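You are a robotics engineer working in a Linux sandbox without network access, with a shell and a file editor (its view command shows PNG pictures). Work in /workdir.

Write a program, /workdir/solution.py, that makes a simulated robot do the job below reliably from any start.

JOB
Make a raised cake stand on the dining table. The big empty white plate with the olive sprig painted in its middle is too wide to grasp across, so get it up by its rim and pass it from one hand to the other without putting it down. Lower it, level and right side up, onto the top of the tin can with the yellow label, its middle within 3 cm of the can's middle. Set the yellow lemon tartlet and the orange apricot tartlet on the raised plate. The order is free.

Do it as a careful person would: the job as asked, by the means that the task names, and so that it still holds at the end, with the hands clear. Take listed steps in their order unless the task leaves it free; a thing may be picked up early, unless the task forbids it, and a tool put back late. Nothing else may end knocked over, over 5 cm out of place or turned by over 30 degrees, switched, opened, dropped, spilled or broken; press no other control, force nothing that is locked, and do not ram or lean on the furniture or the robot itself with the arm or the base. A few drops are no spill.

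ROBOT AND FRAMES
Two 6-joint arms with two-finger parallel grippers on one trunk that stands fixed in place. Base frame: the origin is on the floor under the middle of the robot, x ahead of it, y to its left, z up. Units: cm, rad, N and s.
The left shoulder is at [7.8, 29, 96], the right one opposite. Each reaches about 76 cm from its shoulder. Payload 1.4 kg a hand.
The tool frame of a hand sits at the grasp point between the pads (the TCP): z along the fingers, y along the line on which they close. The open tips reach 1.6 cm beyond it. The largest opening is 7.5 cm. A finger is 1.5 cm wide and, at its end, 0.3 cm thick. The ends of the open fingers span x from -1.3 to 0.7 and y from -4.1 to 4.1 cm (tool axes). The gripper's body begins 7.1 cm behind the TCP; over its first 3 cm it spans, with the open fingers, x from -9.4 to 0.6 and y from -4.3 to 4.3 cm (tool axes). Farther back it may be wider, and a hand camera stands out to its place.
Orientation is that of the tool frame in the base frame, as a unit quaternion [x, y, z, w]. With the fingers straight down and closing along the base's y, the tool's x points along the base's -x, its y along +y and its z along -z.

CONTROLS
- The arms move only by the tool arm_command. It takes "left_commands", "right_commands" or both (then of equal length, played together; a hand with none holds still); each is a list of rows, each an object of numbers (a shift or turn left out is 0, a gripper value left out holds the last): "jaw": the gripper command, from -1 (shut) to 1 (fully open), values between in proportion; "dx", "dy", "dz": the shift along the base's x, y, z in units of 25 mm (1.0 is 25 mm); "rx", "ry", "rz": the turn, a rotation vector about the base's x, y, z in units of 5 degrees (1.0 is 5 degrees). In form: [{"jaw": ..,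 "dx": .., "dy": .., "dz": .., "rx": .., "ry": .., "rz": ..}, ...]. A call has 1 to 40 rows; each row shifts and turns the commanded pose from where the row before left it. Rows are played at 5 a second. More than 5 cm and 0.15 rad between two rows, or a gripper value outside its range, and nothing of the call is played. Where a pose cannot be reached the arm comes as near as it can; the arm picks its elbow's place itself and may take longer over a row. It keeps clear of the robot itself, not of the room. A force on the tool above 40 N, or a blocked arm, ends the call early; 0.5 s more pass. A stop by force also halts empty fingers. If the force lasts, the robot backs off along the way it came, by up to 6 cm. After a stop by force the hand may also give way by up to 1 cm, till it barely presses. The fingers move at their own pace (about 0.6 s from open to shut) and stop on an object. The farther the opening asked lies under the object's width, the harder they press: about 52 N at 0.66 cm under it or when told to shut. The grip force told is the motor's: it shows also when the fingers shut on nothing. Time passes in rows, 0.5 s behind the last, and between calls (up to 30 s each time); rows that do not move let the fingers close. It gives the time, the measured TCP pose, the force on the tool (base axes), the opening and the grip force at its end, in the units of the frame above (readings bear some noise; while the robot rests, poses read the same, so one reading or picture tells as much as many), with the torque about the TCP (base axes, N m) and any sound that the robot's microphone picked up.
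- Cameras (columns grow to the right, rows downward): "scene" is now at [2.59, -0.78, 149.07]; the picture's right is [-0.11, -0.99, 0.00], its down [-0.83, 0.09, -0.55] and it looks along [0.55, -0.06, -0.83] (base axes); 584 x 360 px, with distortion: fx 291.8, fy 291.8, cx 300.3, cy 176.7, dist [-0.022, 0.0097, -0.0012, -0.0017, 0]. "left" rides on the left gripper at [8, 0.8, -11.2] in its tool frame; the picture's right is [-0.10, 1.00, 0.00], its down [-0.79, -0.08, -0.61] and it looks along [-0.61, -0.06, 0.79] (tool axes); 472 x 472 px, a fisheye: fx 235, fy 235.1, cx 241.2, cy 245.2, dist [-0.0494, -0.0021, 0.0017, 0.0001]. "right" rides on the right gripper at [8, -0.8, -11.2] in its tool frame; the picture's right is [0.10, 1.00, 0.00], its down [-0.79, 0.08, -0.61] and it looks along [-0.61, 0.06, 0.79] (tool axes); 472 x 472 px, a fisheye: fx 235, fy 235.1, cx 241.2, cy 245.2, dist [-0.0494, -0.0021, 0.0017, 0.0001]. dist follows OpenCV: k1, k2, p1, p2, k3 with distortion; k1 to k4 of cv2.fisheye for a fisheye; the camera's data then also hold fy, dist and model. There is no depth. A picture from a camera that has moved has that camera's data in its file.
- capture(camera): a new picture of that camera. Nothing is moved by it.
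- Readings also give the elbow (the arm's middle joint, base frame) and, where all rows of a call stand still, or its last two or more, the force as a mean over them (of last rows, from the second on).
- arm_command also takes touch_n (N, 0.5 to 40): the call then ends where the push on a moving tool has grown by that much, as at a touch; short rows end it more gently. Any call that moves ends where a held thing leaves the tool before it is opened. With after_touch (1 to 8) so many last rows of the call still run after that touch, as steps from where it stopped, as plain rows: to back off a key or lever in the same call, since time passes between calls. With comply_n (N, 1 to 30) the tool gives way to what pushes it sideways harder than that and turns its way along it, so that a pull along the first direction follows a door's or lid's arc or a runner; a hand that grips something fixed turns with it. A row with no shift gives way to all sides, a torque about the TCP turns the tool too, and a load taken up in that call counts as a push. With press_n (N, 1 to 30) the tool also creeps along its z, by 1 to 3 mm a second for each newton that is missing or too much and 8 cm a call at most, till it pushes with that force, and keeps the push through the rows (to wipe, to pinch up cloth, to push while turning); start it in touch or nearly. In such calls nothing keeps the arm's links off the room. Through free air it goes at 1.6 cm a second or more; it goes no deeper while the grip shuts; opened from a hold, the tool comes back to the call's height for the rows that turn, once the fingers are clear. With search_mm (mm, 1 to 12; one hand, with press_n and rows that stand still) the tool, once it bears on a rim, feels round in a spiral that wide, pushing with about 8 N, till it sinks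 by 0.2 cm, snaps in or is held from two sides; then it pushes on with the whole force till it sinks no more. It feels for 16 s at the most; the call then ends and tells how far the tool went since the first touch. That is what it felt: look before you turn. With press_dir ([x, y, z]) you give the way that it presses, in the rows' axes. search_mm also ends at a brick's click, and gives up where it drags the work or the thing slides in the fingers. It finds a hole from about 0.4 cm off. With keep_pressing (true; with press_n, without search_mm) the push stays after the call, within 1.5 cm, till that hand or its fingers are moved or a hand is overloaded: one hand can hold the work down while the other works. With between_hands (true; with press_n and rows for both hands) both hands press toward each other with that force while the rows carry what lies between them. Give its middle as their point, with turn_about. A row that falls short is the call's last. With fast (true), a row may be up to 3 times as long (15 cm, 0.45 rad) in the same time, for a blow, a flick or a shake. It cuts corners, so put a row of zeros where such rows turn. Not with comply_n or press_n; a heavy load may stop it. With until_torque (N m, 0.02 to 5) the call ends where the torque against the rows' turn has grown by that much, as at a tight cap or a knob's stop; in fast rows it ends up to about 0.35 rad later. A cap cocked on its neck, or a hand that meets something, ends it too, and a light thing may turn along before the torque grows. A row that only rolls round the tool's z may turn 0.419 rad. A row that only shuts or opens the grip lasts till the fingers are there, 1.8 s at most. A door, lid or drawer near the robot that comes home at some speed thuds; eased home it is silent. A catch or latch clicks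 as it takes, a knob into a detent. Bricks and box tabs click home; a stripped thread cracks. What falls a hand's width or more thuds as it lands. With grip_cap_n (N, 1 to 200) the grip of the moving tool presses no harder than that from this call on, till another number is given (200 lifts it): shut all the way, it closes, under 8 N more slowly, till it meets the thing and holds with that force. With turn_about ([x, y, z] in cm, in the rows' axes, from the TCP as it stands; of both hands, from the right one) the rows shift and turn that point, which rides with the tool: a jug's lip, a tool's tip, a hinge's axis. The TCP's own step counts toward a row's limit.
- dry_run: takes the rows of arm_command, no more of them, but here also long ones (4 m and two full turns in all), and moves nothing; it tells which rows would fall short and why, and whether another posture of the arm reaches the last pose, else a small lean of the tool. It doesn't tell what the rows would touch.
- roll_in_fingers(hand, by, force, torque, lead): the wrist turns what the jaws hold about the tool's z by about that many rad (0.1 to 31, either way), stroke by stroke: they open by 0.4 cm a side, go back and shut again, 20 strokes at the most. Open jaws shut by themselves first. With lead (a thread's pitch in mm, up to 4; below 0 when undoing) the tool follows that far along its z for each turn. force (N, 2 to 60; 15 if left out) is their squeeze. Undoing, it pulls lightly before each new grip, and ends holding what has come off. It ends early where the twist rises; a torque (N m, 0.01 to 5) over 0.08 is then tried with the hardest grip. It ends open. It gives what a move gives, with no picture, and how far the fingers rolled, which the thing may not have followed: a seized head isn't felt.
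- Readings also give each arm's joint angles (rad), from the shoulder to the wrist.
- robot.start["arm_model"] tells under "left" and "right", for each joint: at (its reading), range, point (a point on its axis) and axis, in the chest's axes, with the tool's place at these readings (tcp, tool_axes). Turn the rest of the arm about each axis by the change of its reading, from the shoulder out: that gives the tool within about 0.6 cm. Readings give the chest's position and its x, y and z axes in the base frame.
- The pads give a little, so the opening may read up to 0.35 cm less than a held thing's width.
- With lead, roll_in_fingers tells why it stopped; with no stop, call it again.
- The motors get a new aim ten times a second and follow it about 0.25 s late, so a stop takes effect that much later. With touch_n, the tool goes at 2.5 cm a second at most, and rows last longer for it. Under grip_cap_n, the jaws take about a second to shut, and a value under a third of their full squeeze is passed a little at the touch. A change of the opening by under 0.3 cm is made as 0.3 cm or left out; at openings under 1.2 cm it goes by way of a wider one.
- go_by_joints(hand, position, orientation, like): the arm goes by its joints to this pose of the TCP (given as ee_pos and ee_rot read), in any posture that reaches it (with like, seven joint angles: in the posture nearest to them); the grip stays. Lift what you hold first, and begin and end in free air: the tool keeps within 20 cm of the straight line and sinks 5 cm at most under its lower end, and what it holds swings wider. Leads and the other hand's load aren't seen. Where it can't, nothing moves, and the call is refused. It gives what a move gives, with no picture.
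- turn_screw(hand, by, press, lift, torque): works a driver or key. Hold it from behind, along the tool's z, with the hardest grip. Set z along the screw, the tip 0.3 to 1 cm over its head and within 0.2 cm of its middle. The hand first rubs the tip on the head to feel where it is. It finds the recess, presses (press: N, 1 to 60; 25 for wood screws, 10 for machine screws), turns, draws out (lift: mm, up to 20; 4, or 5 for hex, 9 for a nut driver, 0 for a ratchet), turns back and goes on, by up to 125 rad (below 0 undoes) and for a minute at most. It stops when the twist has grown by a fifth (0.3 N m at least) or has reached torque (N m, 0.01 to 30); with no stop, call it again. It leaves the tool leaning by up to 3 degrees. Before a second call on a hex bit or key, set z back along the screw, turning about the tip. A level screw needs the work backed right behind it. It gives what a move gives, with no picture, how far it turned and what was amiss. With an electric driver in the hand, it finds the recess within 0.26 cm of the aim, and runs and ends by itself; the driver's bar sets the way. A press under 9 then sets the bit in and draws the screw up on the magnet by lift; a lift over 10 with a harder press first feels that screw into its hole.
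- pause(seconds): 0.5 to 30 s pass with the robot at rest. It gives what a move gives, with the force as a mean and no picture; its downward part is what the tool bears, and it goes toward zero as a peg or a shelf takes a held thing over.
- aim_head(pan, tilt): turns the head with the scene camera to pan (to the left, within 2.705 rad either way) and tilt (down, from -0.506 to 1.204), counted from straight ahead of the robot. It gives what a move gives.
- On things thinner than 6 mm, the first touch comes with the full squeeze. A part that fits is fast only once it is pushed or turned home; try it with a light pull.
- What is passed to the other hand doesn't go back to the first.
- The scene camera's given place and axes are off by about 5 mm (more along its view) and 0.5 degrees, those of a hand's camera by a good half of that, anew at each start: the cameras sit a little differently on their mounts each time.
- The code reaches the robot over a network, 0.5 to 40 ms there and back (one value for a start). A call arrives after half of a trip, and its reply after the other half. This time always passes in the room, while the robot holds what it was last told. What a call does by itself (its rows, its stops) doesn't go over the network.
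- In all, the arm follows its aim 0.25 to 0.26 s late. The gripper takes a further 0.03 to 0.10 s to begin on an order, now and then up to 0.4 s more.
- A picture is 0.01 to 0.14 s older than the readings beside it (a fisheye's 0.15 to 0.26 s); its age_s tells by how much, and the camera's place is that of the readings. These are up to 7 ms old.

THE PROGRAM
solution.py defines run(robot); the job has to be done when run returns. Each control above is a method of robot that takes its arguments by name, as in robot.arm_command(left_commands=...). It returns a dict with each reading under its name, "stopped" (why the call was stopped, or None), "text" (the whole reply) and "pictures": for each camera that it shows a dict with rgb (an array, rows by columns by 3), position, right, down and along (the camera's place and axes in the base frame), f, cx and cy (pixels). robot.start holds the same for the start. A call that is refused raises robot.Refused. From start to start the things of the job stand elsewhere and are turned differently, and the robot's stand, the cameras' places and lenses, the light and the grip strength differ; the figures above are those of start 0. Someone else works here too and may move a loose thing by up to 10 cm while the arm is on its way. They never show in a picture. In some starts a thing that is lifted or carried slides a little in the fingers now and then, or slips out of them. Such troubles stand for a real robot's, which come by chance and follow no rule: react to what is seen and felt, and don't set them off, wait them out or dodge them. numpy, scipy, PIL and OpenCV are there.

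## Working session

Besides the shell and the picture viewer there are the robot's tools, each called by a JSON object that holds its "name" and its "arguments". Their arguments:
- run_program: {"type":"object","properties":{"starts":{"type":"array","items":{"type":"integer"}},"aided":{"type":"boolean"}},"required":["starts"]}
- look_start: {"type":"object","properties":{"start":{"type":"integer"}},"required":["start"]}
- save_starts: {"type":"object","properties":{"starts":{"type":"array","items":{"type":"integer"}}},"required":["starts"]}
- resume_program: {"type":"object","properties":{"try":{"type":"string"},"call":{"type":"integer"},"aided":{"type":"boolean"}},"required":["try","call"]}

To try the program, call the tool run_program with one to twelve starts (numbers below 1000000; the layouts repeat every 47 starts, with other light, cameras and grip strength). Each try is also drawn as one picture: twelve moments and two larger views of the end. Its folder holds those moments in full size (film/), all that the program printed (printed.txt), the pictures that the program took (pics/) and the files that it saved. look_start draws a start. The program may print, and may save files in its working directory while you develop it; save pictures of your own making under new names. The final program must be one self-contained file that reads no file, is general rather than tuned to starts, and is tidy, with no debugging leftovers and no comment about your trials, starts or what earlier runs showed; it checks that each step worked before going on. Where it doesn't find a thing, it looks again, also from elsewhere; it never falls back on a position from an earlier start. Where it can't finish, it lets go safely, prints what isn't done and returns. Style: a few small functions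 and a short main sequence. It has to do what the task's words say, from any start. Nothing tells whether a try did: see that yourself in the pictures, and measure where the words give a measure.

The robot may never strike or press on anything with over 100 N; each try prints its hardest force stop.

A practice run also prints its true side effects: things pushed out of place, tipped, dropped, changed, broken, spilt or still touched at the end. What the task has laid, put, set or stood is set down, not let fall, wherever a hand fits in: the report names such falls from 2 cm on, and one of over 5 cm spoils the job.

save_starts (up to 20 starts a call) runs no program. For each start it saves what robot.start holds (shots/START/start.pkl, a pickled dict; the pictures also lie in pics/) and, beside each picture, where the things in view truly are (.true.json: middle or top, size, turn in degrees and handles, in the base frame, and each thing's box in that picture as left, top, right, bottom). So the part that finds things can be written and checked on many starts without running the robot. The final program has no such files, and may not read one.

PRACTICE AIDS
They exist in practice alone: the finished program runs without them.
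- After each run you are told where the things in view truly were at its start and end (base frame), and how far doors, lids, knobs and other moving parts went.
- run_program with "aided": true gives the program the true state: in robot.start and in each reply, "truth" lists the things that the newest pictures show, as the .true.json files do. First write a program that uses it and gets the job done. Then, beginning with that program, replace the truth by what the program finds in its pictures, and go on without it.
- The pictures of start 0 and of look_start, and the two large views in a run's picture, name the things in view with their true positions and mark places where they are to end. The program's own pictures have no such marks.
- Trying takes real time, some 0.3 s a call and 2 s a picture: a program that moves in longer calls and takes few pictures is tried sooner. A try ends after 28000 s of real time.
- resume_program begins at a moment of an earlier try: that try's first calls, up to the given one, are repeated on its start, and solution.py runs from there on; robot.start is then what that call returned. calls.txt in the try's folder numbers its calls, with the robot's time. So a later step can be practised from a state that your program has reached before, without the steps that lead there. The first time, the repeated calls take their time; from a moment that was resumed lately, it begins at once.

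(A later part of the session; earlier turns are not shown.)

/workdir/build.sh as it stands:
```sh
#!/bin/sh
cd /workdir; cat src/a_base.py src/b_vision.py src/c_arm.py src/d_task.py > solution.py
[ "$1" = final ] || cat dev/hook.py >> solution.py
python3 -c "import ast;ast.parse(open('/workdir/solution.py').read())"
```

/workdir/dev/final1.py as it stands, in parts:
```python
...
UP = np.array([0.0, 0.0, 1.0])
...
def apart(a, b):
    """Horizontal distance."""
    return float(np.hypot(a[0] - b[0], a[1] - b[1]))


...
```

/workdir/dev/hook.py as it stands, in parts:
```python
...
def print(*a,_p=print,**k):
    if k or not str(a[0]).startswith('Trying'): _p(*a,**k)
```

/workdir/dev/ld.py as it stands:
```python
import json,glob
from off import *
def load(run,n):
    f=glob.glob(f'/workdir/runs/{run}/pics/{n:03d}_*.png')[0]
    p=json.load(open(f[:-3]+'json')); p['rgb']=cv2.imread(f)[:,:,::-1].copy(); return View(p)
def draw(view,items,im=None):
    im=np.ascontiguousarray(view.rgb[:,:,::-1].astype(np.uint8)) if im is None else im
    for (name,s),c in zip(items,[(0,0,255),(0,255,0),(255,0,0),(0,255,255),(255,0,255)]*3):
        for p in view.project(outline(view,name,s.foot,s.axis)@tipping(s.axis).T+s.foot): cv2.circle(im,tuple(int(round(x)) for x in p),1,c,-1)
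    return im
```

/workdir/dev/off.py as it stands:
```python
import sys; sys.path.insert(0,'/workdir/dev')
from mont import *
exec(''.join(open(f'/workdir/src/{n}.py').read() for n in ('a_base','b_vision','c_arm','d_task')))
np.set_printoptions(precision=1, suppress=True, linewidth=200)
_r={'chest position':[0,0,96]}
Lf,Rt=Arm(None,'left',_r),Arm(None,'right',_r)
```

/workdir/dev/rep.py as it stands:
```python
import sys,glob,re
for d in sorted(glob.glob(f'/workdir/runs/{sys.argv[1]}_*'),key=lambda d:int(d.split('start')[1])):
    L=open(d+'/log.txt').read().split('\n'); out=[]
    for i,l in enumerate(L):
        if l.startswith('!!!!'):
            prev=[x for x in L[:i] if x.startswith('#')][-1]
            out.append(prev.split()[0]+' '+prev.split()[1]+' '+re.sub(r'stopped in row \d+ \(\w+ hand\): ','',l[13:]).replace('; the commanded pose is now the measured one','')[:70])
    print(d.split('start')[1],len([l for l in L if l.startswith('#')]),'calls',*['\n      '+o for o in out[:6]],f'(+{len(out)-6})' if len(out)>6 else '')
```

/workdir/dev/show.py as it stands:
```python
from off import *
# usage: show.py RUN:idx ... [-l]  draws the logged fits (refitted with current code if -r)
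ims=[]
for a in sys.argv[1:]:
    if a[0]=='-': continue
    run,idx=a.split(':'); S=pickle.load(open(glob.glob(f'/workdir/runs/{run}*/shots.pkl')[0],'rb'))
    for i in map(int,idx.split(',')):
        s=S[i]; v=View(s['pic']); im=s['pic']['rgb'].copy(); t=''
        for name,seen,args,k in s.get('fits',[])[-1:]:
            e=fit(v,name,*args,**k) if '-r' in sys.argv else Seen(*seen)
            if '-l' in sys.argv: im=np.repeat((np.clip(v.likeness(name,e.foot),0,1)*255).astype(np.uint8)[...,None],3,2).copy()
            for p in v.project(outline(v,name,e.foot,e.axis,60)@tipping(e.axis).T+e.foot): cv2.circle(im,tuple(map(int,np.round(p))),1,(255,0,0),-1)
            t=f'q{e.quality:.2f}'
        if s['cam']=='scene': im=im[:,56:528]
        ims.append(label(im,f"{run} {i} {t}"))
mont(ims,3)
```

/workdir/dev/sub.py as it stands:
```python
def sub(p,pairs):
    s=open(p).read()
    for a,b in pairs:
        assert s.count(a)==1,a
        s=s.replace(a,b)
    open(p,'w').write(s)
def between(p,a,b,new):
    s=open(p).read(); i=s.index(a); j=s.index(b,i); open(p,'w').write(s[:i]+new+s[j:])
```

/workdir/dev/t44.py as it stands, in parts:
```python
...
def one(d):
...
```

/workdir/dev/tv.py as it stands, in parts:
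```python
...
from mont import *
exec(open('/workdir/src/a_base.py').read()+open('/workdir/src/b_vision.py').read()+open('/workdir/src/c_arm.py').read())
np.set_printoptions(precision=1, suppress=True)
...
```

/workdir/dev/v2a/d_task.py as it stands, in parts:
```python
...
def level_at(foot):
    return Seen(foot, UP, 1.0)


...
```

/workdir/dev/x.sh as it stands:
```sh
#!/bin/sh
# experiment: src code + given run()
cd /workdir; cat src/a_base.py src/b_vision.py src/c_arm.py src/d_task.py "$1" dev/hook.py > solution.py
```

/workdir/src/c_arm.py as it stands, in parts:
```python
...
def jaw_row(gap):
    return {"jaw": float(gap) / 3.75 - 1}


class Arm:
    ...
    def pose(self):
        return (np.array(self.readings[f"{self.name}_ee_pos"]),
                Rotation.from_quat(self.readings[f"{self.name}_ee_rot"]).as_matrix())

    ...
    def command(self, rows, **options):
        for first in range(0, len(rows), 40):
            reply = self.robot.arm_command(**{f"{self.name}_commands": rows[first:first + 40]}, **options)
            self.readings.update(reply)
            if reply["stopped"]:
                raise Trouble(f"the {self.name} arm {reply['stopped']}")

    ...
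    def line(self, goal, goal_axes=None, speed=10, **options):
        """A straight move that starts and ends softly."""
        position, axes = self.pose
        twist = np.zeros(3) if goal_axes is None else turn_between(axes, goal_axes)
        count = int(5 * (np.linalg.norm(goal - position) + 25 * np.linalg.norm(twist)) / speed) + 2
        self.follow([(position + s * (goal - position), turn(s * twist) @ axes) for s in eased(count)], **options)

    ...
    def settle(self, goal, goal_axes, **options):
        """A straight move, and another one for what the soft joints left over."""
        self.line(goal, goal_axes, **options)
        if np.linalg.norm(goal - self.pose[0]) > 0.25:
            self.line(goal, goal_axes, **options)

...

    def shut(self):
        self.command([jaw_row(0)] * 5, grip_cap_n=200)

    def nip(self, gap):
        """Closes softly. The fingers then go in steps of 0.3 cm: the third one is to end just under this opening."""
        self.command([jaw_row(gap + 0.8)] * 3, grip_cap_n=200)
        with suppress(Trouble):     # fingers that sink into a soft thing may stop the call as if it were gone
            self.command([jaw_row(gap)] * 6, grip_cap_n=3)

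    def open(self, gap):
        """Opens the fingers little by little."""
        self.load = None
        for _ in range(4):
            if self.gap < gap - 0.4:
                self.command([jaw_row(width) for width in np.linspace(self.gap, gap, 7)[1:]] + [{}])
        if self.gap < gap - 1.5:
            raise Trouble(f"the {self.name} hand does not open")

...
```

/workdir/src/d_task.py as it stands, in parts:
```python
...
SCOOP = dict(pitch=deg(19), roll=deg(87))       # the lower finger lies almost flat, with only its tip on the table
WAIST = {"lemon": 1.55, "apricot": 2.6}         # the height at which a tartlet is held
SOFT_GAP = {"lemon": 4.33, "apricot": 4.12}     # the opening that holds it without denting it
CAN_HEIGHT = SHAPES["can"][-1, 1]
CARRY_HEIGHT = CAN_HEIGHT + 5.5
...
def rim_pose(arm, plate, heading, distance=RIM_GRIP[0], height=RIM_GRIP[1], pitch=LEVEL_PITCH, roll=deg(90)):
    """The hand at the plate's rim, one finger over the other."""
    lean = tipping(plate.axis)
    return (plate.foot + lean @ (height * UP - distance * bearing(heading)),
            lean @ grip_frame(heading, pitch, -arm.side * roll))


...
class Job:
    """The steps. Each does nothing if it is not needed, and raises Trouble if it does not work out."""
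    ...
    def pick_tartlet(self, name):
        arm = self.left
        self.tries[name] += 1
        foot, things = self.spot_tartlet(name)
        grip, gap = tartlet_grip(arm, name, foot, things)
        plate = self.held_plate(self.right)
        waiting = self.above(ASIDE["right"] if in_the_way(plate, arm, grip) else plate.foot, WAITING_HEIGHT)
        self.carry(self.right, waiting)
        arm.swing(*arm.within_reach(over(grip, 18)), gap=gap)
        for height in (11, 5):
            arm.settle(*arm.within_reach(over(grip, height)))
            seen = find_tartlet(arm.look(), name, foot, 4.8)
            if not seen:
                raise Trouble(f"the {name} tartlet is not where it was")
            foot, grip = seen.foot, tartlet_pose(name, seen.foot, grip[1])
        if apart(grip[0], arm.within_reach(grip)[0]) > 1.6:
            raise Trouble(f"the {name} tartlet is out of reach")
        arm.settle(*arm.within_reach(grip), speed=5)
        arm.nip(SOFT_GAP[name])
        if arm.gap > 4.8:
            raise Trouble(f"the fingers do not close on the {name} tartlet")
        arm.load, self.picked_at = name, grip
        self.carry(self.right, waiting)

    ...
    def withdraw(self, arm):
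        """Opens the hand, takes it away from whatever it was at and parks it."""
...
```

```bash
cd /workdir; cat > dev/t48.py <<'E'
from t44 import *
for d in sorted(glob.glob(f'runs/{sys.argv[1]}_*')):
    r=one(d)
    if r:
        o=[];last={}
        for i,h,t,_,_ in r[1]:
            if h not in last or abs(t-last[h])>0.25: o.append(f'{i}{h}{t:.1f}'); last[h]=t
        print(r[0],*o)
E
python3 dev/t48.py 053; sed -n 18,26p runs/053_start1005/calls.txt;  python3 dev/show.py 053_start1005:5,6,7
```

```text
053_start1005 6r8.8 14r9.1 96l8.4
053_start1007 6r8.8 41r8.5 55l7.5
053_start1019 6r8.4 7r9.0 18r9.5 43r8.7 44r9.3 57l8.0
053_start1021 6r8.7 24r9.9 48r8.8 65l8.1 69l8.4
053_start66 5r8.7 11r9.1 17r9.4 45r10.5 52r9.2 67l8.3 77l8.8
053_start78 6r8.2 19r8.5 57l8.3 71l8.9
18 30.2 s capture
19 32.9 s arm_command
20 36.3 s arm_command
21 36.3 s capture
22 39.6 s arm_command
23 41.1 s pause
24 43.7 s arm_command
25 46.4 s arm_command
26 48.0 s arm_command
```

View /workdir/dev/v.png

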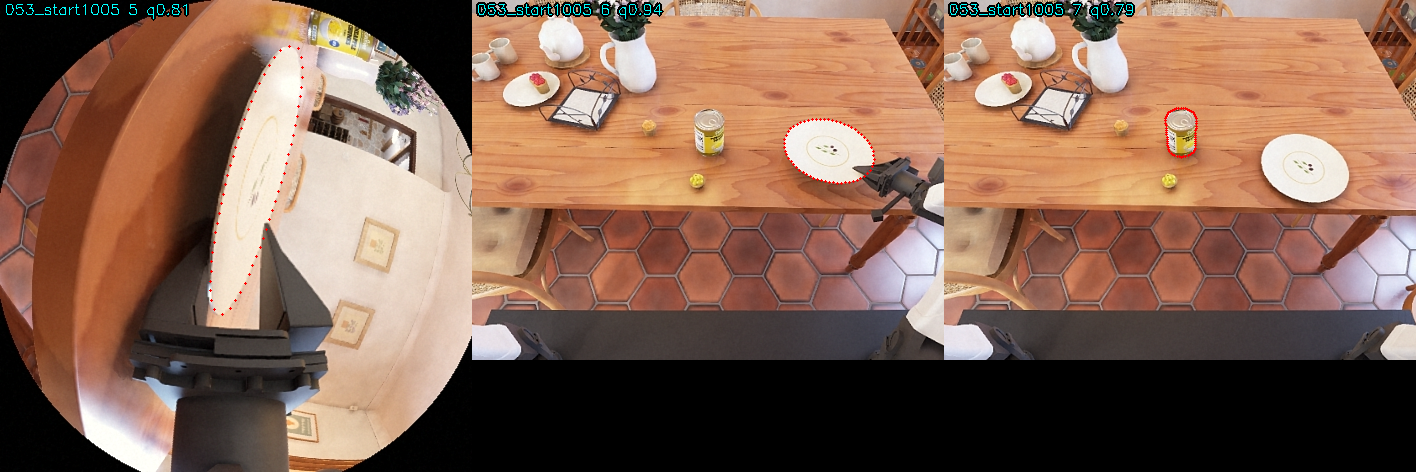

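```bash
cd /workdir && cat > dev/x8.py <<'E'
AIMS=[(4.35,0.35),(4.35,0.7),(4.3,0.35),(4.3,0.7),(4.25,0.35),(4.25,0.7),(4.25,0.35),(4.25,0.7),(4.25,0.45),(4.25,0.45),(4.2,0.35),(4.2,0.7),(4.3,0.35),(4.3,0.7)]
def run(robot):
    job=Job(robot); arm=job.left; home=job.right.pose; R=robot._r
    def go(aim,n=3,**k):
        r=R.arm_command(left_commands=[jaw_row(aim)]*n,**k); job.readings.update(r)
        s=f"{r['left_finger_gap']}/{r['left_grip_force']}"+('S' if r['stopped'] else '')
        if r['stopped']: job.right.settle(*home)
        return s
    for aim,pre in AIMS:
        go(5.8,grip_cap_n=200); print(aim,pre,go(aim+pre),'|',go(aim),go(aim),go(aim))
E
sh dev/x.sh dev/x8.py; sed -n 58,63p runs/053_start1005/calls.txt; sed -n 40,45p runs/053_start78/calls.txt; grep -n "pick_tartlet:84[23]" runs/053_start1021/log.txt | cut -c1-120
```

```text
58 95.6 s arm_command
59 95.7 s capture
60 98.0 s arm_command
61 99.3 s arm_command
62 101.3 s arm_command
63 101.3 s capture
40 62.4 s capture
41 64.5 s arm_command
42 65.6 s arm_command
43 66.9 s arm_command
44 68.8 s arm_command
45 68.8 s capture
112:#56 pick_tartlet:842<serve:878 t80 l [56.1 26.2 79.5] [-52  43   0] F[-1  0  2] g7.5 0N 
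113:#57 pick_tartlet:842<serve:878 t82 l [56.  26.1 79. ] [-52  44   0] F[-5  0  3] g7.49 0N 
114:#58 pick_tartlet:843<serve:878 t83 l [56.  26.1 79. ] [-52  44   0] F[-3  0  2] g5.09 0N 
115:#59 pick_tartlet:843<serve:878 t85 l [56.1 26.2 79. ] [-52  44   0] F[0 0 1] g4.2 10N stopped in row 5 (left hand): 
184:#99 pick_tartlet:842<serve:878 t139 l [56.5 18.3 80.8] [-12  44   0] F[-3  0  1] g7.5 0N 
185:#100 pick_tartlet:842<serve:878 t140 l [56.7 18.3 80.5] [-12  44   0] F[ 1 -1  0] g7.5 0N 
186:#101 pick_tartlet:843<serve:878 t142 l [56.7 18.1 80.5] [-12  44   0] F[-2  1  2] g4.9 0N 
187:#102 pick_tartlet:843<serve:878 t144 l [56.7 18.1 80.5] [-12  44   0] F[-1  0  0] g4.1 0N stopped in row 4 (left han
```

{"name": "resume_program", "arguments": {"try": "053_start78", "call": 42}}

```text
start 78: the program ran to its end; ended at 152 s after 72 calls; force stops 0; side effects: lemon tartlet is still touched; dinner plate is still touched; picture: runs/054_start78/film.png
truly, at the start (base frame, cm): dinner plate middle [33.9, 0.8, 77.4], turned -148.0 degrees; can of fruit middle [55.9, -15.4, 82.2], turned -95.0 degrees; lemon tartlet middle [60.0, 25.8, 78.1], turned 156.0 degrees; apricot tartlet middle [58.8, 4.3, 78.8], turned 147.0 degrees
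truly, at the end (base frame, cm): dinner plate middle [33.7, 0.7, 96.8], turned -164.0 degrees; can of fruit middle [55.9, -15.4, 82.2], turned -95.0 degrees; lemon tartlet middle [60.1, 25.8, 78.1], turned 157.0 degrees; apricot tartlet middle [58.8, 4.3, 78.8], turned 147.0 degrees; wire napkin holder middle [97.2, 22.3, 81.1], turned 121.0 degrees; white napkin middle [97.2, 22.3, 77.8], its own corners [[107.7, 19.6, 77.7], [107.5, 20.2, 77.8], [107.1, 19.8, 77.9], [107.0, 19.6, 78.0]], 27% lying open; flower jug middle [95.3, 3.2, 86.6], turned 85.0 degrees
4.35 0.35 4.69/0.1 | 4.27/7.3 4.27/7.5 4.27/7.9
4.35 0.7 5.08/0.1 | 4.27/7.8S 4.27/7.9 4.27/8.0
4.3 0.35 4.69/0.1 | 4.34/4.1 4.34/4.0 4.34/4.2
4.3 0.7 4.93/0.0 | 4.34/4.8 4.34/4.4 4.34/5.0
4.25 0.35 4.65/0.1 | 4.34/4.8 4.34/5.4 4.34/4.9
4.25 0.7 4.93/0.1 | 4.3/5.4 4.3/6.0 4.3/5.6
4.25 0.35 4.62/0.1 | 4.3/6.0 4.3/5.3 4.3/5.9
4.25 0.7 4.93/0.1 | 4.3/5.8 4.3/5.5 4.3/5.5
4.25 0.45 4.72/0.0 | 4.3/5.8 4.3/5.7 4.3/6.0
4.25 0.45 4.72/0.1 | 4.3/6.1 4.3/5.6 4.3/5.8
4.2 0.35 4.51/0.0 | 4.3/5.8 4.3/5.6 4.3/5.7
4.2 0.7 4.9/0.1 | 4.3/5.9 4.3/5.6 4.3/6.0
4.3 0.35 4.62/0.0 | 4.38/2.8 4.38/3.0 4.38/3.3
4.3 0.7 4.97/0.2 | 4.34/4.2 4.34/4.1 4.34/4.3
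```

{"name": "resume_program", "arguments": {"try": "053_start1021", "call": 57}}

```text
start 1021: the program ran to its end; ended at 178 s after 78 calls; force stops 0; side effects: dinner plate is still touched; picture: runs/055_start1021/film.png
truly, at the start (base frame, cm): dinner plate middle [53.8, -29.2, 77.4], turned 13.0 degrees; can of fruit middle [72.0, 2.5, 82.2], turned 67.0 degrees; lemon tartlet middle [47.9, 19.3, 78.1], turned -125.0 degrees; apricot tartlet middle [55.9, 18.0, 78.8], turned 179.0 degrees
truly, at the end (base frame, cm): dinner plate middle [54.5, -28.5, 97.5], turned -4.0 degrees; can of fruit middle [72.0, 2.5, 82.2], turned 67.0 degrees; lemon tartlet middle [55.6, 26.5, 78.1], turned -121.0 degrees; apricot tartlet middle [55.9, 18.0, 78.8], turned 179.0 degrees; wire napkin holder middle [83.0, 49.5, 81.1], turned 166.0 degrees; white napkin middle [83.0, 49.4, 77.8], its own corners [[92.3, 55.0, 77.7], [91.7, 55.2, 77.8], [91.7, 54.7, 77.9], [91.8, 54.5, 78.0]], 27% lying open; flower jug middle [95.1, 34.6, 86.6], turned 130.0 degrees
4.35 0.35 4.69/0.1 | 4.24/6.2 4.24/6.1 4.24/6.7
4.35 0.7 5.04/0.0 | 4.37/2.1 4.37/1.4 4.37/2.1
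4.3 0.35 4.65/0.1 | 4.31/2.7S 4.31/3.6 4.31/3.6
4.3 0.7 5.0/0.0 | 4.22/6.7S 4.22/7.3 4.22/7.3
4.25 0.35 4.62/0.0 | 4.28/4.5 4.28/3.8 4.28/4.4
4.25 0.7 4.98/0.1 | 4.2/7.9S 4.2/7.7 4.2/7.7
4.25 0.35 4.6/0.0 | 4.28/0.1S 4.28/0.0 4.28/0.1
4.25 0.7 4.98/0.1 | 4.28/0.1 4.28/0.1 4.28/0.1
4.25 0.45 4.67/0.0 | 4.28/0.1 4.28/0.0 4.28/0.1
4.25 0.45 4.67/0.1 | 4.28/0.1 4.28/0.1 4.28/0.0
4.2 0.35 4.58/0.1 | 4.2/0.9 4.2/1.3 4.2/1.0
4.2 0.7 4.9/0.1 | 4.22/0.3 4.22/1.3 4.22/0.6
4.3 0.35 4.62/0.1 | 4.31/0.0 4.31/0.0 4.31/0.1
4.3 0.7 5.02/0.1 | 4.31/0.0 4.31/0.0 4.31/0.1
```

```bash
cd /workdir && PYTHONPATH=dev python3 - <<'E'
from sub import *
between('src/c_arm.py','    def shut(','    def open(','''    def shut(self):
        self.command([jaw_row(0)] * 5)

    def nip(self, gaps, force):
        """Closes on a soft thing, to the first of these openings at which the fingers press with this force."""
        for gap in gaps:
            with suppress(Trouble):     # fingers that sink into a soft thing may stop the call as if it were gone
                self.command([jaw_row(gap + 0.4)] * 5 + [jaw_row(gap)] * 3)
            self.readings.update(self.robot.pause(seconds=0.5))
            if self.squeeze >= force:
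                break

''')
sub('src/d_task.py',[('''SOFT_GAP = {"lemon": 4.33, "apricot": 4.12}     # the opening that holds it without denting it
''','''NIP = {"lemon": ((4.3, 4.25, 4.2, 4.15), 4.2),  # the openings and the force that hold it without denting it
       "apricot": ((4.12, 4.06), 1)}
'''),('arm.nip(SOFT_GAP[name])','arm.nip(*NIP[name])'),('if arm.gap > 4.8:','if arm.gap > 4.6:')])
E
grep -n -E "^#(9[6-9]|1[0-3][0-9]) |TROUBLE" runs/053_start66/log.txt | cut -c1-190 | head -48
```

```text
96:!!!! TROUBLE the left arm stopped in row 3 (left hand): the held thing left the tool; the commanded pose is now the measured one
177:!!!! TROUBLE the left arm stopped in row 5 (left hand): the held thing left the tool; the commanded pose is now the measured one
186:#96 raise_tartlet:853<place_tartlet:861 t142 l [68.4 11.3 93.8] [-18  33   0] F[ 5  0 -2] g3.96 2N 
187:#97 raise_tartlet:857<place_tartlet:861 t146 l [ 41.6  13.  105.4] [-38  31  -1] F[ 3 -1  1] g3.96 2N 
188:#98 carry:659<place_tartlet:862 PIC39 scene [apr [ 42.2  12.1 104.6] 5]
190:!!!! TROUBLE the plate is slipping
191:#100 raise_tartlet:857<lay_down:725 t148 l [ 41.1  13.3 104.1] [-38  32   0] F[ 2 -1  1] g3.96 2N 
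192:#101 lay_down:730<lift_plate:736 t155 r [ 32.3 -11.2  96. ] [86 12 84] F[-2  0 -4] g0.32 57N 
193:#102 lay_down:731<lift_plate:736 t162 r [ 30.4 -11.5  79.3] [92 17 86] F[-2  1 -1] g0.32 57N 
194:#103 withdraw:890<lay_down:732 t164 r [ 30.2 -11.3  80. ] [92 15 87] F[ 0  0 -2] g3.01 1N 
195:#104 withdraw:891<lay_down:732 t166 r [ 30.2 -18.6  83.2] [93 12 87] F[-2  2  3] g2.99 0N 
196:#105 withdraw:893<lay_down:732 t169 r [ 30.1 -21.4  92. ] [93 12 88] F[ 2 -1 -1] g2.99 0N  NOTE right hand out of reach, approached as far as the arm can: row 8 (row 8: joint 4 at its en
197:#106 withdraw:895<lay_down:732 t175 r [ 22.1 -49.  102.3] [-34  80  -6] F[ 2 -1  1] g2.99 0N 
198:#107 search:590<lift_plate:741 PIC40 scene [din [29.2 -1.4 76.5] 0] [lem [26.6  2.  77.4] 0] [apr [ 41.6  12.2 103.3] 3]
206:#108 scoop:684<lift_plate:745 t181 r [ 31.9 -17.9  86.2] [102  19  88] F[0 0 2] g2.99 0N 
207:#109 scoop:686<lift_plate:745 PIC41 right
214:#110 scoop:687<lift_plate:745 t184 r [ 31.9 -16.5  81.1] [102  20  87] F[ 0 -1  2] g2.99 0N 
215:#111 scoop:686<lift_plate:745 PIC42 right
222:#112 scoop:687<lift_plate:745 t186 r [ 31.6 -15.4  78.8] [102  20  86] F[ 0 -1  2] g2.99 0N 
223:#113 scoop:688<lift_plate:745 PIC43 right
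230:#114 scoop:689<lift_plate:745 t189 r [ 29.3 -12.9  78.9] [103  21  89] F[ 4 -3 -5] g2.99 0N 
231:#115 scoop:690<lift_plate:745 t190 r [ 29.4 -12.8  78.4] [103  21  88] F[-2  1  2] g2.99 0N 
232:#116 scoop:692<lift_plate:745 PIC44 right
239:#117 pinch:674<scoop:698 t192 r [ 29.2 -12.5  79.2] [102  18  91] F[-1 -2  3] g0.29 57N 
240:#118 hoist:718<lift_plate:746 t196 r [ 29.2 -14.1  83.3] [104  16  89] F[ 1  0 -8] g0.31 57N 
241:#119 carry:659<hoist:720 PIC45 scene [din [28.5 -2.5 81.1] 6] [lem [25.6  0.9 81.6] 6]
243:!!!! TROUBLE the plate is slipping
244:#121 raise_tartlet:857<lay_down:725 t199 l [ 41.2  13.2 104.1] [-38  32   0] F[2 0 2] g3.96 2N 
245:#122 lay_down:731<lift_plate:736 t202 r [ 31.  -10.8  79.8] [98 18 91] F[-1 -2 -1] g0.29 57N 
246:#123 withdraw:890<lay_down:732 t204 r [ 31.2 -10.5  80.7] [97 14 90] F[ 0 -1 -2] g2.99 1N 
247:#124 withdraw:891<lay_down:732 t206 r [ 32.1 -17.8  84. ] [97 11 90] F[-2  3  2] g2.97 0N 
248:#125 withdraw:893<lay_down:732 t208 r [ 32.1 -19.4  89.7] [98 11 92] F[ 2 -1 -3] g2.97 0N  NOTE right hand out of reach, approached as far as the arm can: row 6 (row 6: joint 4 at its en
249:#126 withdraw:895<lay_down:732 t215 r [ 22.  -49.1 102.3] [-34  80  -5] F[-1  1  0] g2.97 0N 
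250:#127 search:590<lift_plate:741 PIC46 scene [din [31.6  0.4 76.5] 0] [lem [29.2  3.9 77.4] 0] [apr [ 41.7  12.3 103.3] 3]
258:#128 scoop:684<lift_plate:745 t221 r [ 30.3 -16.5  86.1] [89 19 88] F[ 1 -2  0] g2.97 0N 
259:#129 scoop:686<lift_plate:745 PIC47 right
266:#130 scoop:687<lift_plate:745 t223 r [ 30.9 -14.8  81.6] [88 20 86] F[0 0 2] g2.97 0N 
267:#131 scoop:687<lift_plate:745 t224 r [ 30.7 -14.8  81. ] [88 20 86] F[0 0 2] g2.97 0N 
268:#132 scoop:686<lift_plate:745 PIC48 right
275:#133 scoop:687<lift_plate:745 t226 r [ 30.9 -14.   79. ] [88 21 86] F[ 1 -1  2] g2.97 0N 
276:#134 scoop:688<lift_plate:745 PIC49 right
283:#135 scoop:689<lift_plate:745 t230 r [31.  -9.5 78.7] [88 21 86] F[ 1 -3  2] g2.99 0N 
284:#136 scoop:690<lift_plate:745 t231 r [31.  -9.4 78.5] [89 20 86] F[-1 -2  5] g2.95 0N 
285:#137 scoop:692<lift_plate:745 PIC50 right [din [31.6  0.5 76.5] 0] [lem [29.2  4.  77.4] 0]
292:#138 scoop:695<lift_plate:745 t234 r [31.4 -7.6 78.5] [88 19 86] F[ 1 -5  5] g2.97 0N 
293:#139 scoop:692<lift_plate:745 PIC51 right [din [31.5  1.4 76.5] 0] [lem [29.1  4.8 77.4] 0]
```

```bash
cd /workdir && PYTHONPATH=dev python3 - <<'E'
from sub import *
between('src/d_task.py','        low = rim_pose(arm, level_at(spot)','    def lift_plate','''        position, axes = rim_pose(arm, level_at(spot), heading, **SCOOP)
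        slid = (position + axes @ self.plate_grip.foot - spot) * [1, 1, 0]
        if apart(arm.pose[0], position - slid) > 5:
            arm.line(*rim_pose(arm, level_at(spot - slid + CARRY_HEIGHT * UP), heading), speed=9)
        arm.line(position - slid, axes, speed=4)
        self.withdraw(arm)

''')
E
./build.sh; grep -E "^#[0-9]+ (pinch|hoist|carry:667).* r \[" runs/053_start1019/log.txt | cut -c1-200 | head -12; grep -E "^#[0-9]+ (pinch|hoist|carry:667).* r \[" runs/053_start1021/log.txt | cut -c1-200 | head -12
```

```text
#18 pinch:674<scoop:698 t34 r [ 42.6 -36.4  79. ] [37 18 88] F[ 0 -2  2] g0.36 55N 
#19 hoist:718<lift_plate:746 t37 r [ 41.3 -36.5  83.4] [37 15 89] F[ 2 -2 -9] g0.34 55N 
#21 carry:667<hoist:720 t40 r [ 40.  -35.9  95.5] [25 12 87] F[ 2 -1 -7] g0.33 56N 
#23 carry:667<hoist:720 t42 r [ 39.6 -36.   95.6] [21 12 88] F[ 3 -2 -7] g0.33 55N 
#29 carry:667<pick_tartlet:832 t44 r [ 39.2 -35.6  99.3] [18 12 89] F[ 1 -2 -7] g0.33 55N 
#46 carry:667<place_tartlet:862 t70 r [ 41.3 -25.7  95. ] [31 11 92] F[-3  0 -2] g0.31 55N 
#48 carry:667<place_tartlet:862 t74 r [ 45.2 -15.7  96.1] [53  7 92] F[-4  0 -4] g0.31 55N 
#50 carry:667<place_tartlet:862 t75 r [ 45.5 -15.5  95.5] [56 10 91] F[-2  0 -6] g0.31 55N 
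#68 carry:667<pick_tartlet:832 t99 r [ 45.8 -15.5  98.9] [56 11 91] F[-1  0 -9] g0.31 55N 
#70 carry:667<pick_tartlet:832 t100 r [ 45.6 -15.4 100. ] [56 10 90] F[-2  0 -8] g0.31 55N 
#109 pinch:674<scoop:698 t168 r [ 43.8 -34.3  79.4] [37 18 87] F[-3 -2  5] g0.34 55N 
#110 hoist:718<lift_plate:746 t171 r [ 42.5 -34.5  83.1] [36 16 88] F[ 2 -1 -8] g0.33 55N 
#20 pinch:674<scoop:698 t33 r [ 46.9 -35.5  79. ] [39 18 85] F[-2 -3  2] g0.42 58N 
#21 hoist:718<lift_plate:746 t36 r [ 45.6 -35.7  83. ] [39 15 86] F[ 0  0 -6] g0.4 59N 
#23 carry:667<hoist:720 t40 r [ 43.7 -34.5  95.4] [21 11 82] F[ 2 -3 -8] g0.4 58N 
#25 carry:667<hoist:720 t41 r [ 43.8 -33.7  95.9] [22 10 85] F[ 0  0 -5] g0.4 59N 
#31 carry:667<pick_tartlet:832 t44 r [ 43.9 -33.7  98.5] [22 10 86] F[ 0  0 -9] g0.4 58N 
#33 carry:667<pick_tartlet:832 t45 r [ 43.8 -33.7  99.6] [22 10 86] F[ 1  1 -9] g0.4 58N 
#61 carry:667<pick_tartlet:847 t87 r [ 43.7 -33.7  98.4] [20 11 87] F[ 3 -2 -6] g0.36 58N 
#63 carry:667<pick_tartlet:847 t88 r [ 42.8 -34.1  99.9] [21  9 85] F[ 3 -1 -6] g0.36 58N 
#68 carry:667<place_tartlet:862 t97 r [ 43.4 -25.4  96.1] [35  8 87] F[-3  1 -4] g0.36 58N 
#70 carry:667<place_tartlet:862 t100 r [ 45.4 -16.5  96. ] [51  7 87] F[-4  0 -3] g0.36 58N 
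#72 carry:667<place_tartlet:862 t102 r [ 45.4 -16.2  95.2] [52 10 87] F[-2  1 -8] g0.36 58N 
#90 carry:667<pick_tartlet:832 t126 r [ 45.1 -15.9  99.4] [50 10 85] F[ 1  0 -9] g0.36 58N 
```

{"name": "run_program", "arguments": {"starts": [2001,2002,2003,2004,2005,2006,2007,2008,2009,2010,2011,2012], "aided": true}}

```text
start 2001: the program ran to its end; ended at 340 s after 223 calls; force stops 0; side effects: none; picture: runs/056_start2001/film.png
truly, at the start (base frame, cm): dinner plate middle [56.8, -39.4, 77.4], turned 2.0 degrees; can of fruit middle [59.6, 6.2, 82.2], turned 78.0 degrees; lemon tartlet middle [59.6, 23.0, 78.1], turned 159.0 degrees; apricot tartlet middle [80.4, 11.7, 78.8], turned 74.0 degrees
truly, at the end (base frame, cm): dinner plate middle [59.4, 6.2, 88.9], turned 47.0 degrees; can of fruit middle [59.6, 6.2, 82.2], turned 78.0 degrees; lemon tartlet middle [57.4, 11.4, 90.5], turned 151.0 degrees; apricot tartlet middle [80.4, 11.7, 78.8], turned 74.0 degrees
Not done: the apricot tartlet is not on the raised plate

start 2002: the program ran to its end; ended at 256 s after 163 calls; force stops 0; side effects: none; picture: runs/056_start2002/film.png
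truly, at the start (base frame, cm): dinner plate middle [54.6, -41.1, 77.4], turned -52.0 degrees; can of fruit middle [75.4, -14.9, 82.2], turned -79.0 degrees; lemon tartlet middle [49.1, 3.4, 78.1], turned -107.0 degrees; apricot tartlet middle [75.8, 11.1, 78.8], turned 51.0 degrees
truly, at the end (base frame, cm): dinner plate middle [74.9, -14.8, 88.9], turned 16.0 degrees; can of fruit middle [75.4, -14.9, 82.2], turned -79.0 degrees; lemon tartlet middle [72.5, -11.5, 90.5], turned -69.0 degrees; apricot tartlet middle [74.0, -19.5, 91.2], turned 71.0 degrees
Done.

start 2003: the program ran to its end; ended at 218 s after 144 calls; force stops 0; side effects: none; picture: runs/056_start2003/film.png
truly, at the start (base frame, cm): dinner plate middle [59.7, -23.2, 77.4], turned -47.0 degrees; can of fruit middle [56.0, 2.3, 82.2], turned 91.0 degrees; lemon tartlet middle [65.7, 6.7, 78.1], turned 128.0 degrees; apricot tartlet middle [58.9, 28.2, 78.8], turned -91.0 degrees
truly, at the end (base frame, cm): dinner plate middle [55.8, 2.3, 88.9], turned -24.0 degrees; can of fruit middle [56.0, 2.3, 82.2], turned 91.0 degrees; lemon tartlet middle [57.1, 6.7, 90.5], turned 140.0 degrees; apricot tartlet middle [52.0, 0.9, 91.2], turned -119.0 degrees
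Done.

start 2004: the program ran to its end; ended at 242 s after 164 calls; force stops 0; side effects: none; picture: runs/056_start2004/film.png
truly, at the start (base frame, cm): dinner plate middle [59.2, -38.0, 77.4], turned -106.0 degrees; can of fruit middle [72.5, -15.5, 82.2], turned 70.0 degrees; lemon tartlet middle [49.4, 8.1, 78.1], turned -124.0 degrees; apricot tartlet middle [62.2, 1.7, 78.8], turned 55.0 degrees
truly, at the end (base frame, cm): dinner plate middle [72.1, -15.4, 88.9], turned -54.0 degrees; can of fruit middle [72.5, -15.5, 82.2], turned 70.0 degrees; lemon tartlet middle [72.0, -11.0, 90.5], turned -116.0 degrees; apricot tartlet middle [68.5, -17.7, 91.2], turned 63.0 degrees
Done.

start 2005: the program ran to its end; ended at 276 s after 194 calls; force stops 0; side effects: none; picture: runs/056_start2005/film.png
truly, at the start (base frame, cm): dinner plate middle [33.9, 0.8, 77.4], turned -148.0 degrees; can of fruit middle [55.9, -15.4, 82.2], turned -95.0 degrees; lemon tartlet middle [60.0, 25.8, 78.1], turned 156.0 degrees; apricot tartlet middle [58.8, 4.3, 78.8], turned 147.0 degrees
truly, at the end (base frame, cm): dinner plate middle [55.5, -15.2, 88.9], turned 172.0 degrees; can of fruit middle [55.9, -15.4, 82.2], turned -95.0 degrees; lemon tartlet middle [59.1, -12.6, 90.5], turned 116.0 degrees; apricot tartlet middle [51.2, -15.6, 91.2], turned 122.0 degrees
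Done.

start 2006: the program ran to its end; ended at 215 s after 141 calls; force stops 0; side effects: none; picture: runs/056_start2006/film.png
truly, at the start (base frame, cm): dinner plate middle [49.2, -30.6, 77.4], turned -58.0 degrees; can of fruit middle [71.5, 6.3, 82.2], turned 103.0 degrees; lemon tartlet middle [60.0, 13.1, 78.1], turned 137.0 degrees; apricot tartlet middle [54.8, 29.7, 78.8], turned 83.0 degrees
truly, at the end (base frame, cm): dinner plate middle [71.2, 6.3, 88.9], turned -30.0 degrees; can of fruit middle [71.5, 6.3, 82.2], turned 103.0 degrees; lemon tartlet middle [73.5, 9.9, 90.5], turned 125.0 degrees; apricot tartlet middle [67.2, 4.9, 91.2], turned 53.0 degrees
Done.

start 2007: the program ran to its end; ended at 230 s after 152 calls; force stops 0; side effects: none; picture: runs/056_start2007/film.png
truly, at the start (base frame, cm): dinner plate middle [56.1, -37.6, 77.4], turned 107.0 degrees; can of fruit middle [72.6, 0.9, 82.2], turned -176.0 degrees; lemon tartlet middle [53.1, 10.0, 78.1], turned -40.0 degrees; apricot tartlet middle [75.4, 11.8, 78.8], turned 47.0 degrees
truly, at the end (base frame, cm): dinner plate middle [72.6, 1.1, 88.9], turned 152.0 degrees; can of fruit middle [72.6, 0.9, 82.2], turned -176.0 degrees; lemon tartlet middle [73.0, 5.8, 90.5], turned -32.0 degrees; apricot tartlet middle [69.7, -0.7, 91.2], turned 50.0 degrees
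Done.

start 2008: the program ran to its end; ended at 254 s after 166 calls; force stops 0; side effects: none; picture: runs/056_start2008/film.png
truly, at the start (base frame, cm): dinner plate middle [53.8, -29.2, 77.4], turned 13.0 degrees; can of fruit middle [72.0, 2.5, 82.2], turned 67.0 degrees; lemon tartlet middle [47.9, 19.3, 78.1], turned -125.0 degrees; apricot tartlet middle [55.9, 18.0, 78.8], turned 179.0 degrees
truly, at the end (base frame, cm): dinner plate middle [71.4, 2.6, 88.9], turned 53.0 degrees; can of fruit middle [72.0, 2.5, 82.2], turned 67.0 degrees; lemon tartlet middle [72.4, 6.9, 90.5], turned -173.0 degrees; apricot tartlet middle [67.6, 0.9, 91.2], turned 167.0 degrees
Done.

start 2009: the program ran to its end; ended at 244 s after 172 calls; force stops 0; side effects: none; picture: runs/056_start2009/film.png
truly, at the start (base frame, cm): dinner plate middle [49.0, -33.8, 77.4], turned 72.0 degrees; can of fruit middle [50.6, -2.2, 82.2], turned -130.0 degrees; lemon tartlet middle [58.9, 12.1, 78.1], turned 154.0 degrees; apricot tartlet middle [69.8, 23.2, 78.8], turned -75.0 degrees
truly, at the end (base frame, cm): dinner plate middle [50.4, -2.3, 88.9], turned 91.0 degrees; can of fruit middle [50.6, -2.2, 82.2], turned -130.0 degrees; lemon tartlet middle [49.9, 2.9, 90.5], turned 145.0 degrees; apricot tartlet middle [46.0, -3.0, 91.2], turned -100.0 degrees
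Done.

start 2010: the program ran to its end; ended at 227 s after 150 calls; force stops 0; side effects: none; picture: runs/056_start2010/film.png
truly, at the start (base frame, cm): dinner plate middle [52.4, -37.3, 77.4], turned -98.0 degrees; can of fruit middle [72.3, -9.1, 82.2], turned 107.0 degrees; lemon tartlet middle [47.4, -0.1, 78.1], turned -146.0 degrees; apricot tartlet middle [62.9, 26.5, 78.8], turned -27.0 degrees
truly, at the end (base frame, cm): dinner plate middle [72.3, -9.3, 88.9], turned -50.0 degrees; can of fruit middle [72.3, -9.1, 82.2], turned 107.0 degrees; lemon tartlet middle [72.9, -5.0, 90.5], turned -129.0 degrees; apricot tartlet middle [68.8, -11.3, 91.2], turned -45.0 degrees
Done.

start 2011: the program ran to its end; ended at 215 s after 149 calls; force stops 0; side effects: none; picture: runs/056_start2011/film.png
truly, at the start (base frame, cm): dinner plate middle [53.7, -31.2, 77.4], turned 177.0 degrees; can of fruit middle [60.6, 0.0, 82.2], turned -91.0 degrees; lemon tartlet middle [51.4, 17.1, 78.1], turned -11.0 degrees; apricot tartlet middle [73.4, 19.1, 78.8], turned 165.0 degrees
truly, at the end (base frame, cm): dinner plate middle [60.0, 0.1, 88.9], turned -153.0 degrees; can of fruit middle [60.6, 0.0, 82.2], turned -91.0 degrees; lemon tartlet middle [61.2, 3.9, 90.5], turned -25.0 degrees; apricot tartlet middle [56.7, -3.2, 91.2], turned 143.0 degrees
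Done.

start 2012: the program ran to its end; ended at 222 s after 149 calls; force stops 0; side effects: none; picture: runs/056_start2012/film.png
truly, at the start (base frame, cm): dinner plate middle [49.5, -38.0, 77.4], turned -26.0 degrees; can of fruit middle [66.9, -7.5, 82.2], turned -82.0 degrees; lemon tartlet middle [48.8, 22.1, 78.1], turned 63.0 degrees; apricot tartlet middle [67.4, 18.8, 78.8], turned -20.0 degrees
truly, at the end (base frame, cm): dinner plate middle [66.3, -7.4, 88.9], turned 13.0 degrees; can of fruit middle [66.9, -7.5, 82.2], turned -82.0 degrees; lemon tartlet middle [66.0, -3.1, 90.5], turned 51.0 degrees; apricot tartlet middle [63.0, -10.7, 91.2], turned -35.0 degrees
Done.
```

```bash
cd /workdir; mkdir -p dev/v3; cp src/* dev/v3/; python3 dev/rep.py 056 | grep -v "pick_tartlet:84[0-9]<serve:[0-9]* the left arm the held"; python3 dev/t48.py 056; cat > dev/nips.sh <<'E'
for d in runs/$1_*; do echo ${d#runs/} $(grep -E "^#[0-9]+ (pick_tartlet|raise_tartlet|place_tartlet)" $d/log.txt | grep -E "g[34]\.[0-9]+ " | sed -E 's/^#[0-9]+ (..).*g([34]\.[0-9]+) ([0-9]+)N( s)?.*/\1\2\/\3\4/' | uniq | tr '\n' ' '); done
E
sh dev/nips.sh 056
```

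```text
2001 212 calls 
      #84 pick_tartlet:841<serve:883 the apricot tartlet is out of reach 
      #99 pick_tartlet:841<serve:883 the apricot tartlet is out of reach 
      #119 spot_tartlet:825<pick_tartlet:833 the apricot tartlet is not to be seen 
      #134 pick_tartlet:841<serve:883 the apricot tartlet is out of reach 
      #149 pick_tartlet:841<serve:883 the apricot tartlet is not where it was 
2002 158 calls 
      #38 pick_tartlet:841<serve:883 the lemon tartlet is not where it was 
2003 140 calls 
2004 158 calls 
2005 187 calls 
2006 136 calls 
2007 145 calls 
      #51 raise_tartlet:862<place_tartlet:866 the left arm the held thing left the tool 
2008 157 calls 
      #49 raise_tartlet:859<place_tartlet:866 the lemon tartlet is not in the hand 
2009 168 calls 
2010 144 calls 
2011 145 calls 
2012 145 calls 
056_start2001 6r8.6 74l8.3
056_start2002 6r8.4 52l8.5 55l8.8 57l9.1
056_start2003 6r8.4 46l8.3
056_start2004 7r8.7 14r9.2 52l8.4 56l9.2
056_start2005 6r8.3 21r8.8 30r9.3 31r9.7 53l8.2 68l9.1 78l9.5
056_start2006 6r8.6 7r9.1 44l8.0
056_start2007 6r8.7 8r9.0 20r8.7 47l8.1 51l8.5
056_start2008 6r9.0 13r9.4 54l8.3 58l8.6
056_start2009 6r8.0 13r8.3 48l9.2
056_start2010 6r8.4 13r8.7 29r8.4 45l8.2 49l8.6
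056_start2011 6r8.7 48l7.3
056_start2012 6r8.5 17r8.8 22r8.5 49l8.1
056_start2001 pi4.32/2 pi4.27/3 pi4.25/4 pi4.22/5 ra4.22/5 pl4.22/5
056_start2002 pi4.23/8 s ra4.23/7 pl4.23/8 pl4.23/7 pl4.23/8 pl4.23/7 pi4.08/4 ra4.06/2 ra4.06/3 pl4.06/2 pl4.06/3 pl4.06/2 pl4.05/2
056_start2003 pi4.37/5 ra4.37/4 pl4.37/4 pi4.02/3 ra4.02/3 pl4.02/3 pl4.02/2
056_start2004 pi4.37/4 pi4.34/4 pi4.3/8 ra4.3/8 pl4.3/8 pl4.3/7 pl4.3/8 pl4.3/7 pi4.13/1 s ra4.13/1 pl4.13/1 pl4.13/2
056_start2005 pi4.35/2 pi4.32/4 pi4.24/0 s pi4.16/2 ra4.16/1 ra4.16/2 pl4.16/2 pl4.16/1 pl4.16/2 pi4.02/2 s ra4.02/2 pl4.02/2
056_start2006 pi4.39/4 pi4.28/9 ra4.28/9 pl4.28/9 pl4.28/10 pl4.28/9 pi4.03/2 s ra4.03/2 pl4.03/2 pl4.03/1 pl4.03/2
056_start2007 pi4.35/2 pi4.32/4 pi4.29/5 ra4.29/5 ra4.26/5 s ra4.26/5 pl4.26/5 pi4.05/2 s ra4.05/2 pl4.05/2
056_start2008 pi4.32/2 pi4.22/0 pi4.12/0 ra4.12/0 pi4.39/4 ra4.39/4 pl4.39/5 pi4.12/1 s ra4.09/2 ra4.09/1 pl4.09/1 pl4.12/1 pl4.12/2
056_start2009 pi4.29/7 s ra4.29/8 ra4.29/7 pl4.29/7 pi4.13/1 s ra4.13/1 ra4.13/2 pl4.13/1 pl4.13/2 pl4.13/1
056_start2010 pi4.37/4 pi4.28/7 ra4.28/7 ra4.28/6 pl4.28/7 pl4.28/6 pl4.28/7 pi4.12/1 s ra4.12/2 pl4.12/1 pl4.12/2 pl4.12/1
056_start2011 pi4.21/8 s ra4.21/8 pl4.21/7 pl4.21/8 pl4.21/7 pl4.21/8 pi4.03/2 s ra4.03/2 pl4.03/2 pl4.03/1 pl4.03/2
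056_start2012 pi4.25/8 s ra4.25/8 pl4.25/8 pi4.22/1 s ra4.03/2 ra4.07/2 pl4.07/2 pl4.03/2 pl4.07/2
```

```bash
cd /workdir && for r in 2008 2005; do grep -A32 -m1 "pick_tartlet:841.*PIC" runs/056_start$r/log.txt | grep -v "fit plate" | cut -c1-170 | head -22; done; python3 dev/show.py 056_start2008:15,16,19 056_start2005:14,15,17
```

```text
#35 pick_tartlet:841<serve:883 PIC14 left
      fit lemon [47.6 19.2 78.2] ax[0. 0.] q0.71
      fit lemon [47.6 19.2 78.3] ax[0. 0.] q0.71
#36 pick_tartlet:840<serve:883 t54 l [45.9 19.7 85.1] [-14  44   0] F[0 1 2] g7.49 0N 
#37 pick_tartlet:841<serve:883 PIC15 left
      fit lemon [46.9 19.2 78.2] ax[0. 0.] q0.62
      fit lemon [46.9 19.2 78.2] ax[0. 0.] q0.62
#38 pick_tartlet:847<serve:883 t56 l [46.5 19.2 80.1] [-14  44   0] F[0 0 3] g7.49 0N 
#39 pick_tartlet:848<serve:883 t59 l [46.5 19.2 80.1] [-14  44   0] F[-1  1  2] g4.32 2N 
#41 pick_tartlet:848<serve:883 t62 l [46.5 19.2 80.1] [-14  44   0] F[-1  1  2] g4.22 0N 
#43 pick_tartlet:848<serve:883 t66 l [46.5 19.2 80.1] [-14  44   0] F[-2  1  2] g4.22 0N 
#45 pick_tartlet:848<serve:883 t69 l [46.5 19.2 80.1] [-14  44   0] F[-2  0  2] g4.12 0N 
#47 carry:663<pick_tartlet:852 PIC16 scene [lem [49.5 18.9 76.5] 0]
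#48 raise_tartlet:858<place_tartlet:866 t73 l [41.4 20.5 96. ] [-14  45   0] F[ 1  0 -2] g4.12 0N 
#49 raise_tartlet:859<place_tartlet:866 PIC17 left
!!!! TROUBLE the lemon tartlet is not in the hand
#51 clear_hands:906 PIC18 left
#52 withdraw:893<clear_hands:907 t77 l [41.3 20.4 96.1] [-14  45   0] F[ 1  0 -1] g5.84 0N 
#53 withdraw:898<clear_hands:907 t79 l [ 39.3  21.  103.9] [-14  45   0] F[ 0  0 -2] g5.84 0N 
#54 withdraw:900<clear_hands:907 t84 l [ 22.   49.  102.6] [31 79  1] F[0 1 2] g5.84 0N 
#55 serve:880 PIC19 scene
      on plate [] [0.03, 0.03, 0.03]
#36 pick_tartlet:841<serve:883 PIC15 left
      fit lemon [61.2 25.9 76.7] ax[0. 0.] q0.68
      fit lemon [61.2 25.9 76.7] ax[0. 0.] q0.70
#37 pick_tartlet:840<serve:883 t60 l [59.  25.9 83.3] [-4 45  0] F[-6  0  1] g7.51 0N 
#38 pick_tartlet:840<serve:883 t61 l [59.5 26.1 83.7] [-5 44  0] F[-2 -1  2] g7.51 0N 
#39 pick_tartlet:841<serve:883 PIC16 left [din [34.   0.8 97.5] 1] [lem [62.3 21.3 76.5] 0]
      fit lemon [61.8 24.7 75.9] ax[0. 0.] q0.05
      fit lemon [62.3 21.7 77.4] ax[0. 0.] q0.75
#40 pick_tartlet:847<serve:883 t63 l [62.  21.9 79.5] [-5 43  0] F[-4  1  2] g7.51 0N 
#41 pick_tartlet:847<serve:883 t64 l [61.9 21.9 79.3] [-5 44  0] F[-6  2  2] g7.51 0N 
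#42 pick_tartlet:848<serve:883 t67 l [61.9 21.9 79.2] [-5 44  0] F[-3  0  1] g4.35 2N 
#44 pick_tartlet:848<serve:883 t70 l [61.9 21.9 79.2] [-4 44  0] F[-4  1  1] g4.32 4N 
#46 pick_tartlet:848<serve:883 t74 l [61.9 21.9 79.3] [-4 44  0] F[0 1 1] g4.24 0N stopped in row 8 (left hand): the held thing left the tool; the commanded pose is now t
!!!! TROUBLE the left arm stopped in row 8 (left hand): the held thing left the tool; the commanded pose is now the measured one
#48 pick_tartlet:848<serve:883 t77 l [61.9 21.9 79.3] [-4 44  0] F[0 1 0] g4.16 2N 
#50 carry:663<pick_tartlet:852 PIC17 scene [din [34.   0.2 94.2] 7] [lem [63.4 22.1 76.5] 0]
#51 carry:671<pick_tartlet:852 t80 r [31.5 -8.8 97.2] [69 15 94] F[ 1  0 -6] g0.32 58N 
#52 carry:672<pick_tartlet:852 PIC18 scene [din [34.1  0.5 96.4] 2]
#53 carry:671<pick_tartlet:852 t81 r [31.1 -8.7 98.2] [71 13 93] F[-4  0 -5] g0.32 58N 
#54 carry:672<pick_tartlet:852 PIC19 scene [din [33.4  0.8 97.7] 1]
#55 raise_tartlet:858<place_tartlet:866 t84 l [56.5 22.3 94.9] [-5 46  0] F[ 0  0 -2] g4.16 1N 
#56 raise_tartlet:862<place_tartlet:866 t88 l [ 41.7  13.2 104.6] [-38  44  -1] F[ 1  1 -2] g4.16 2N 
```

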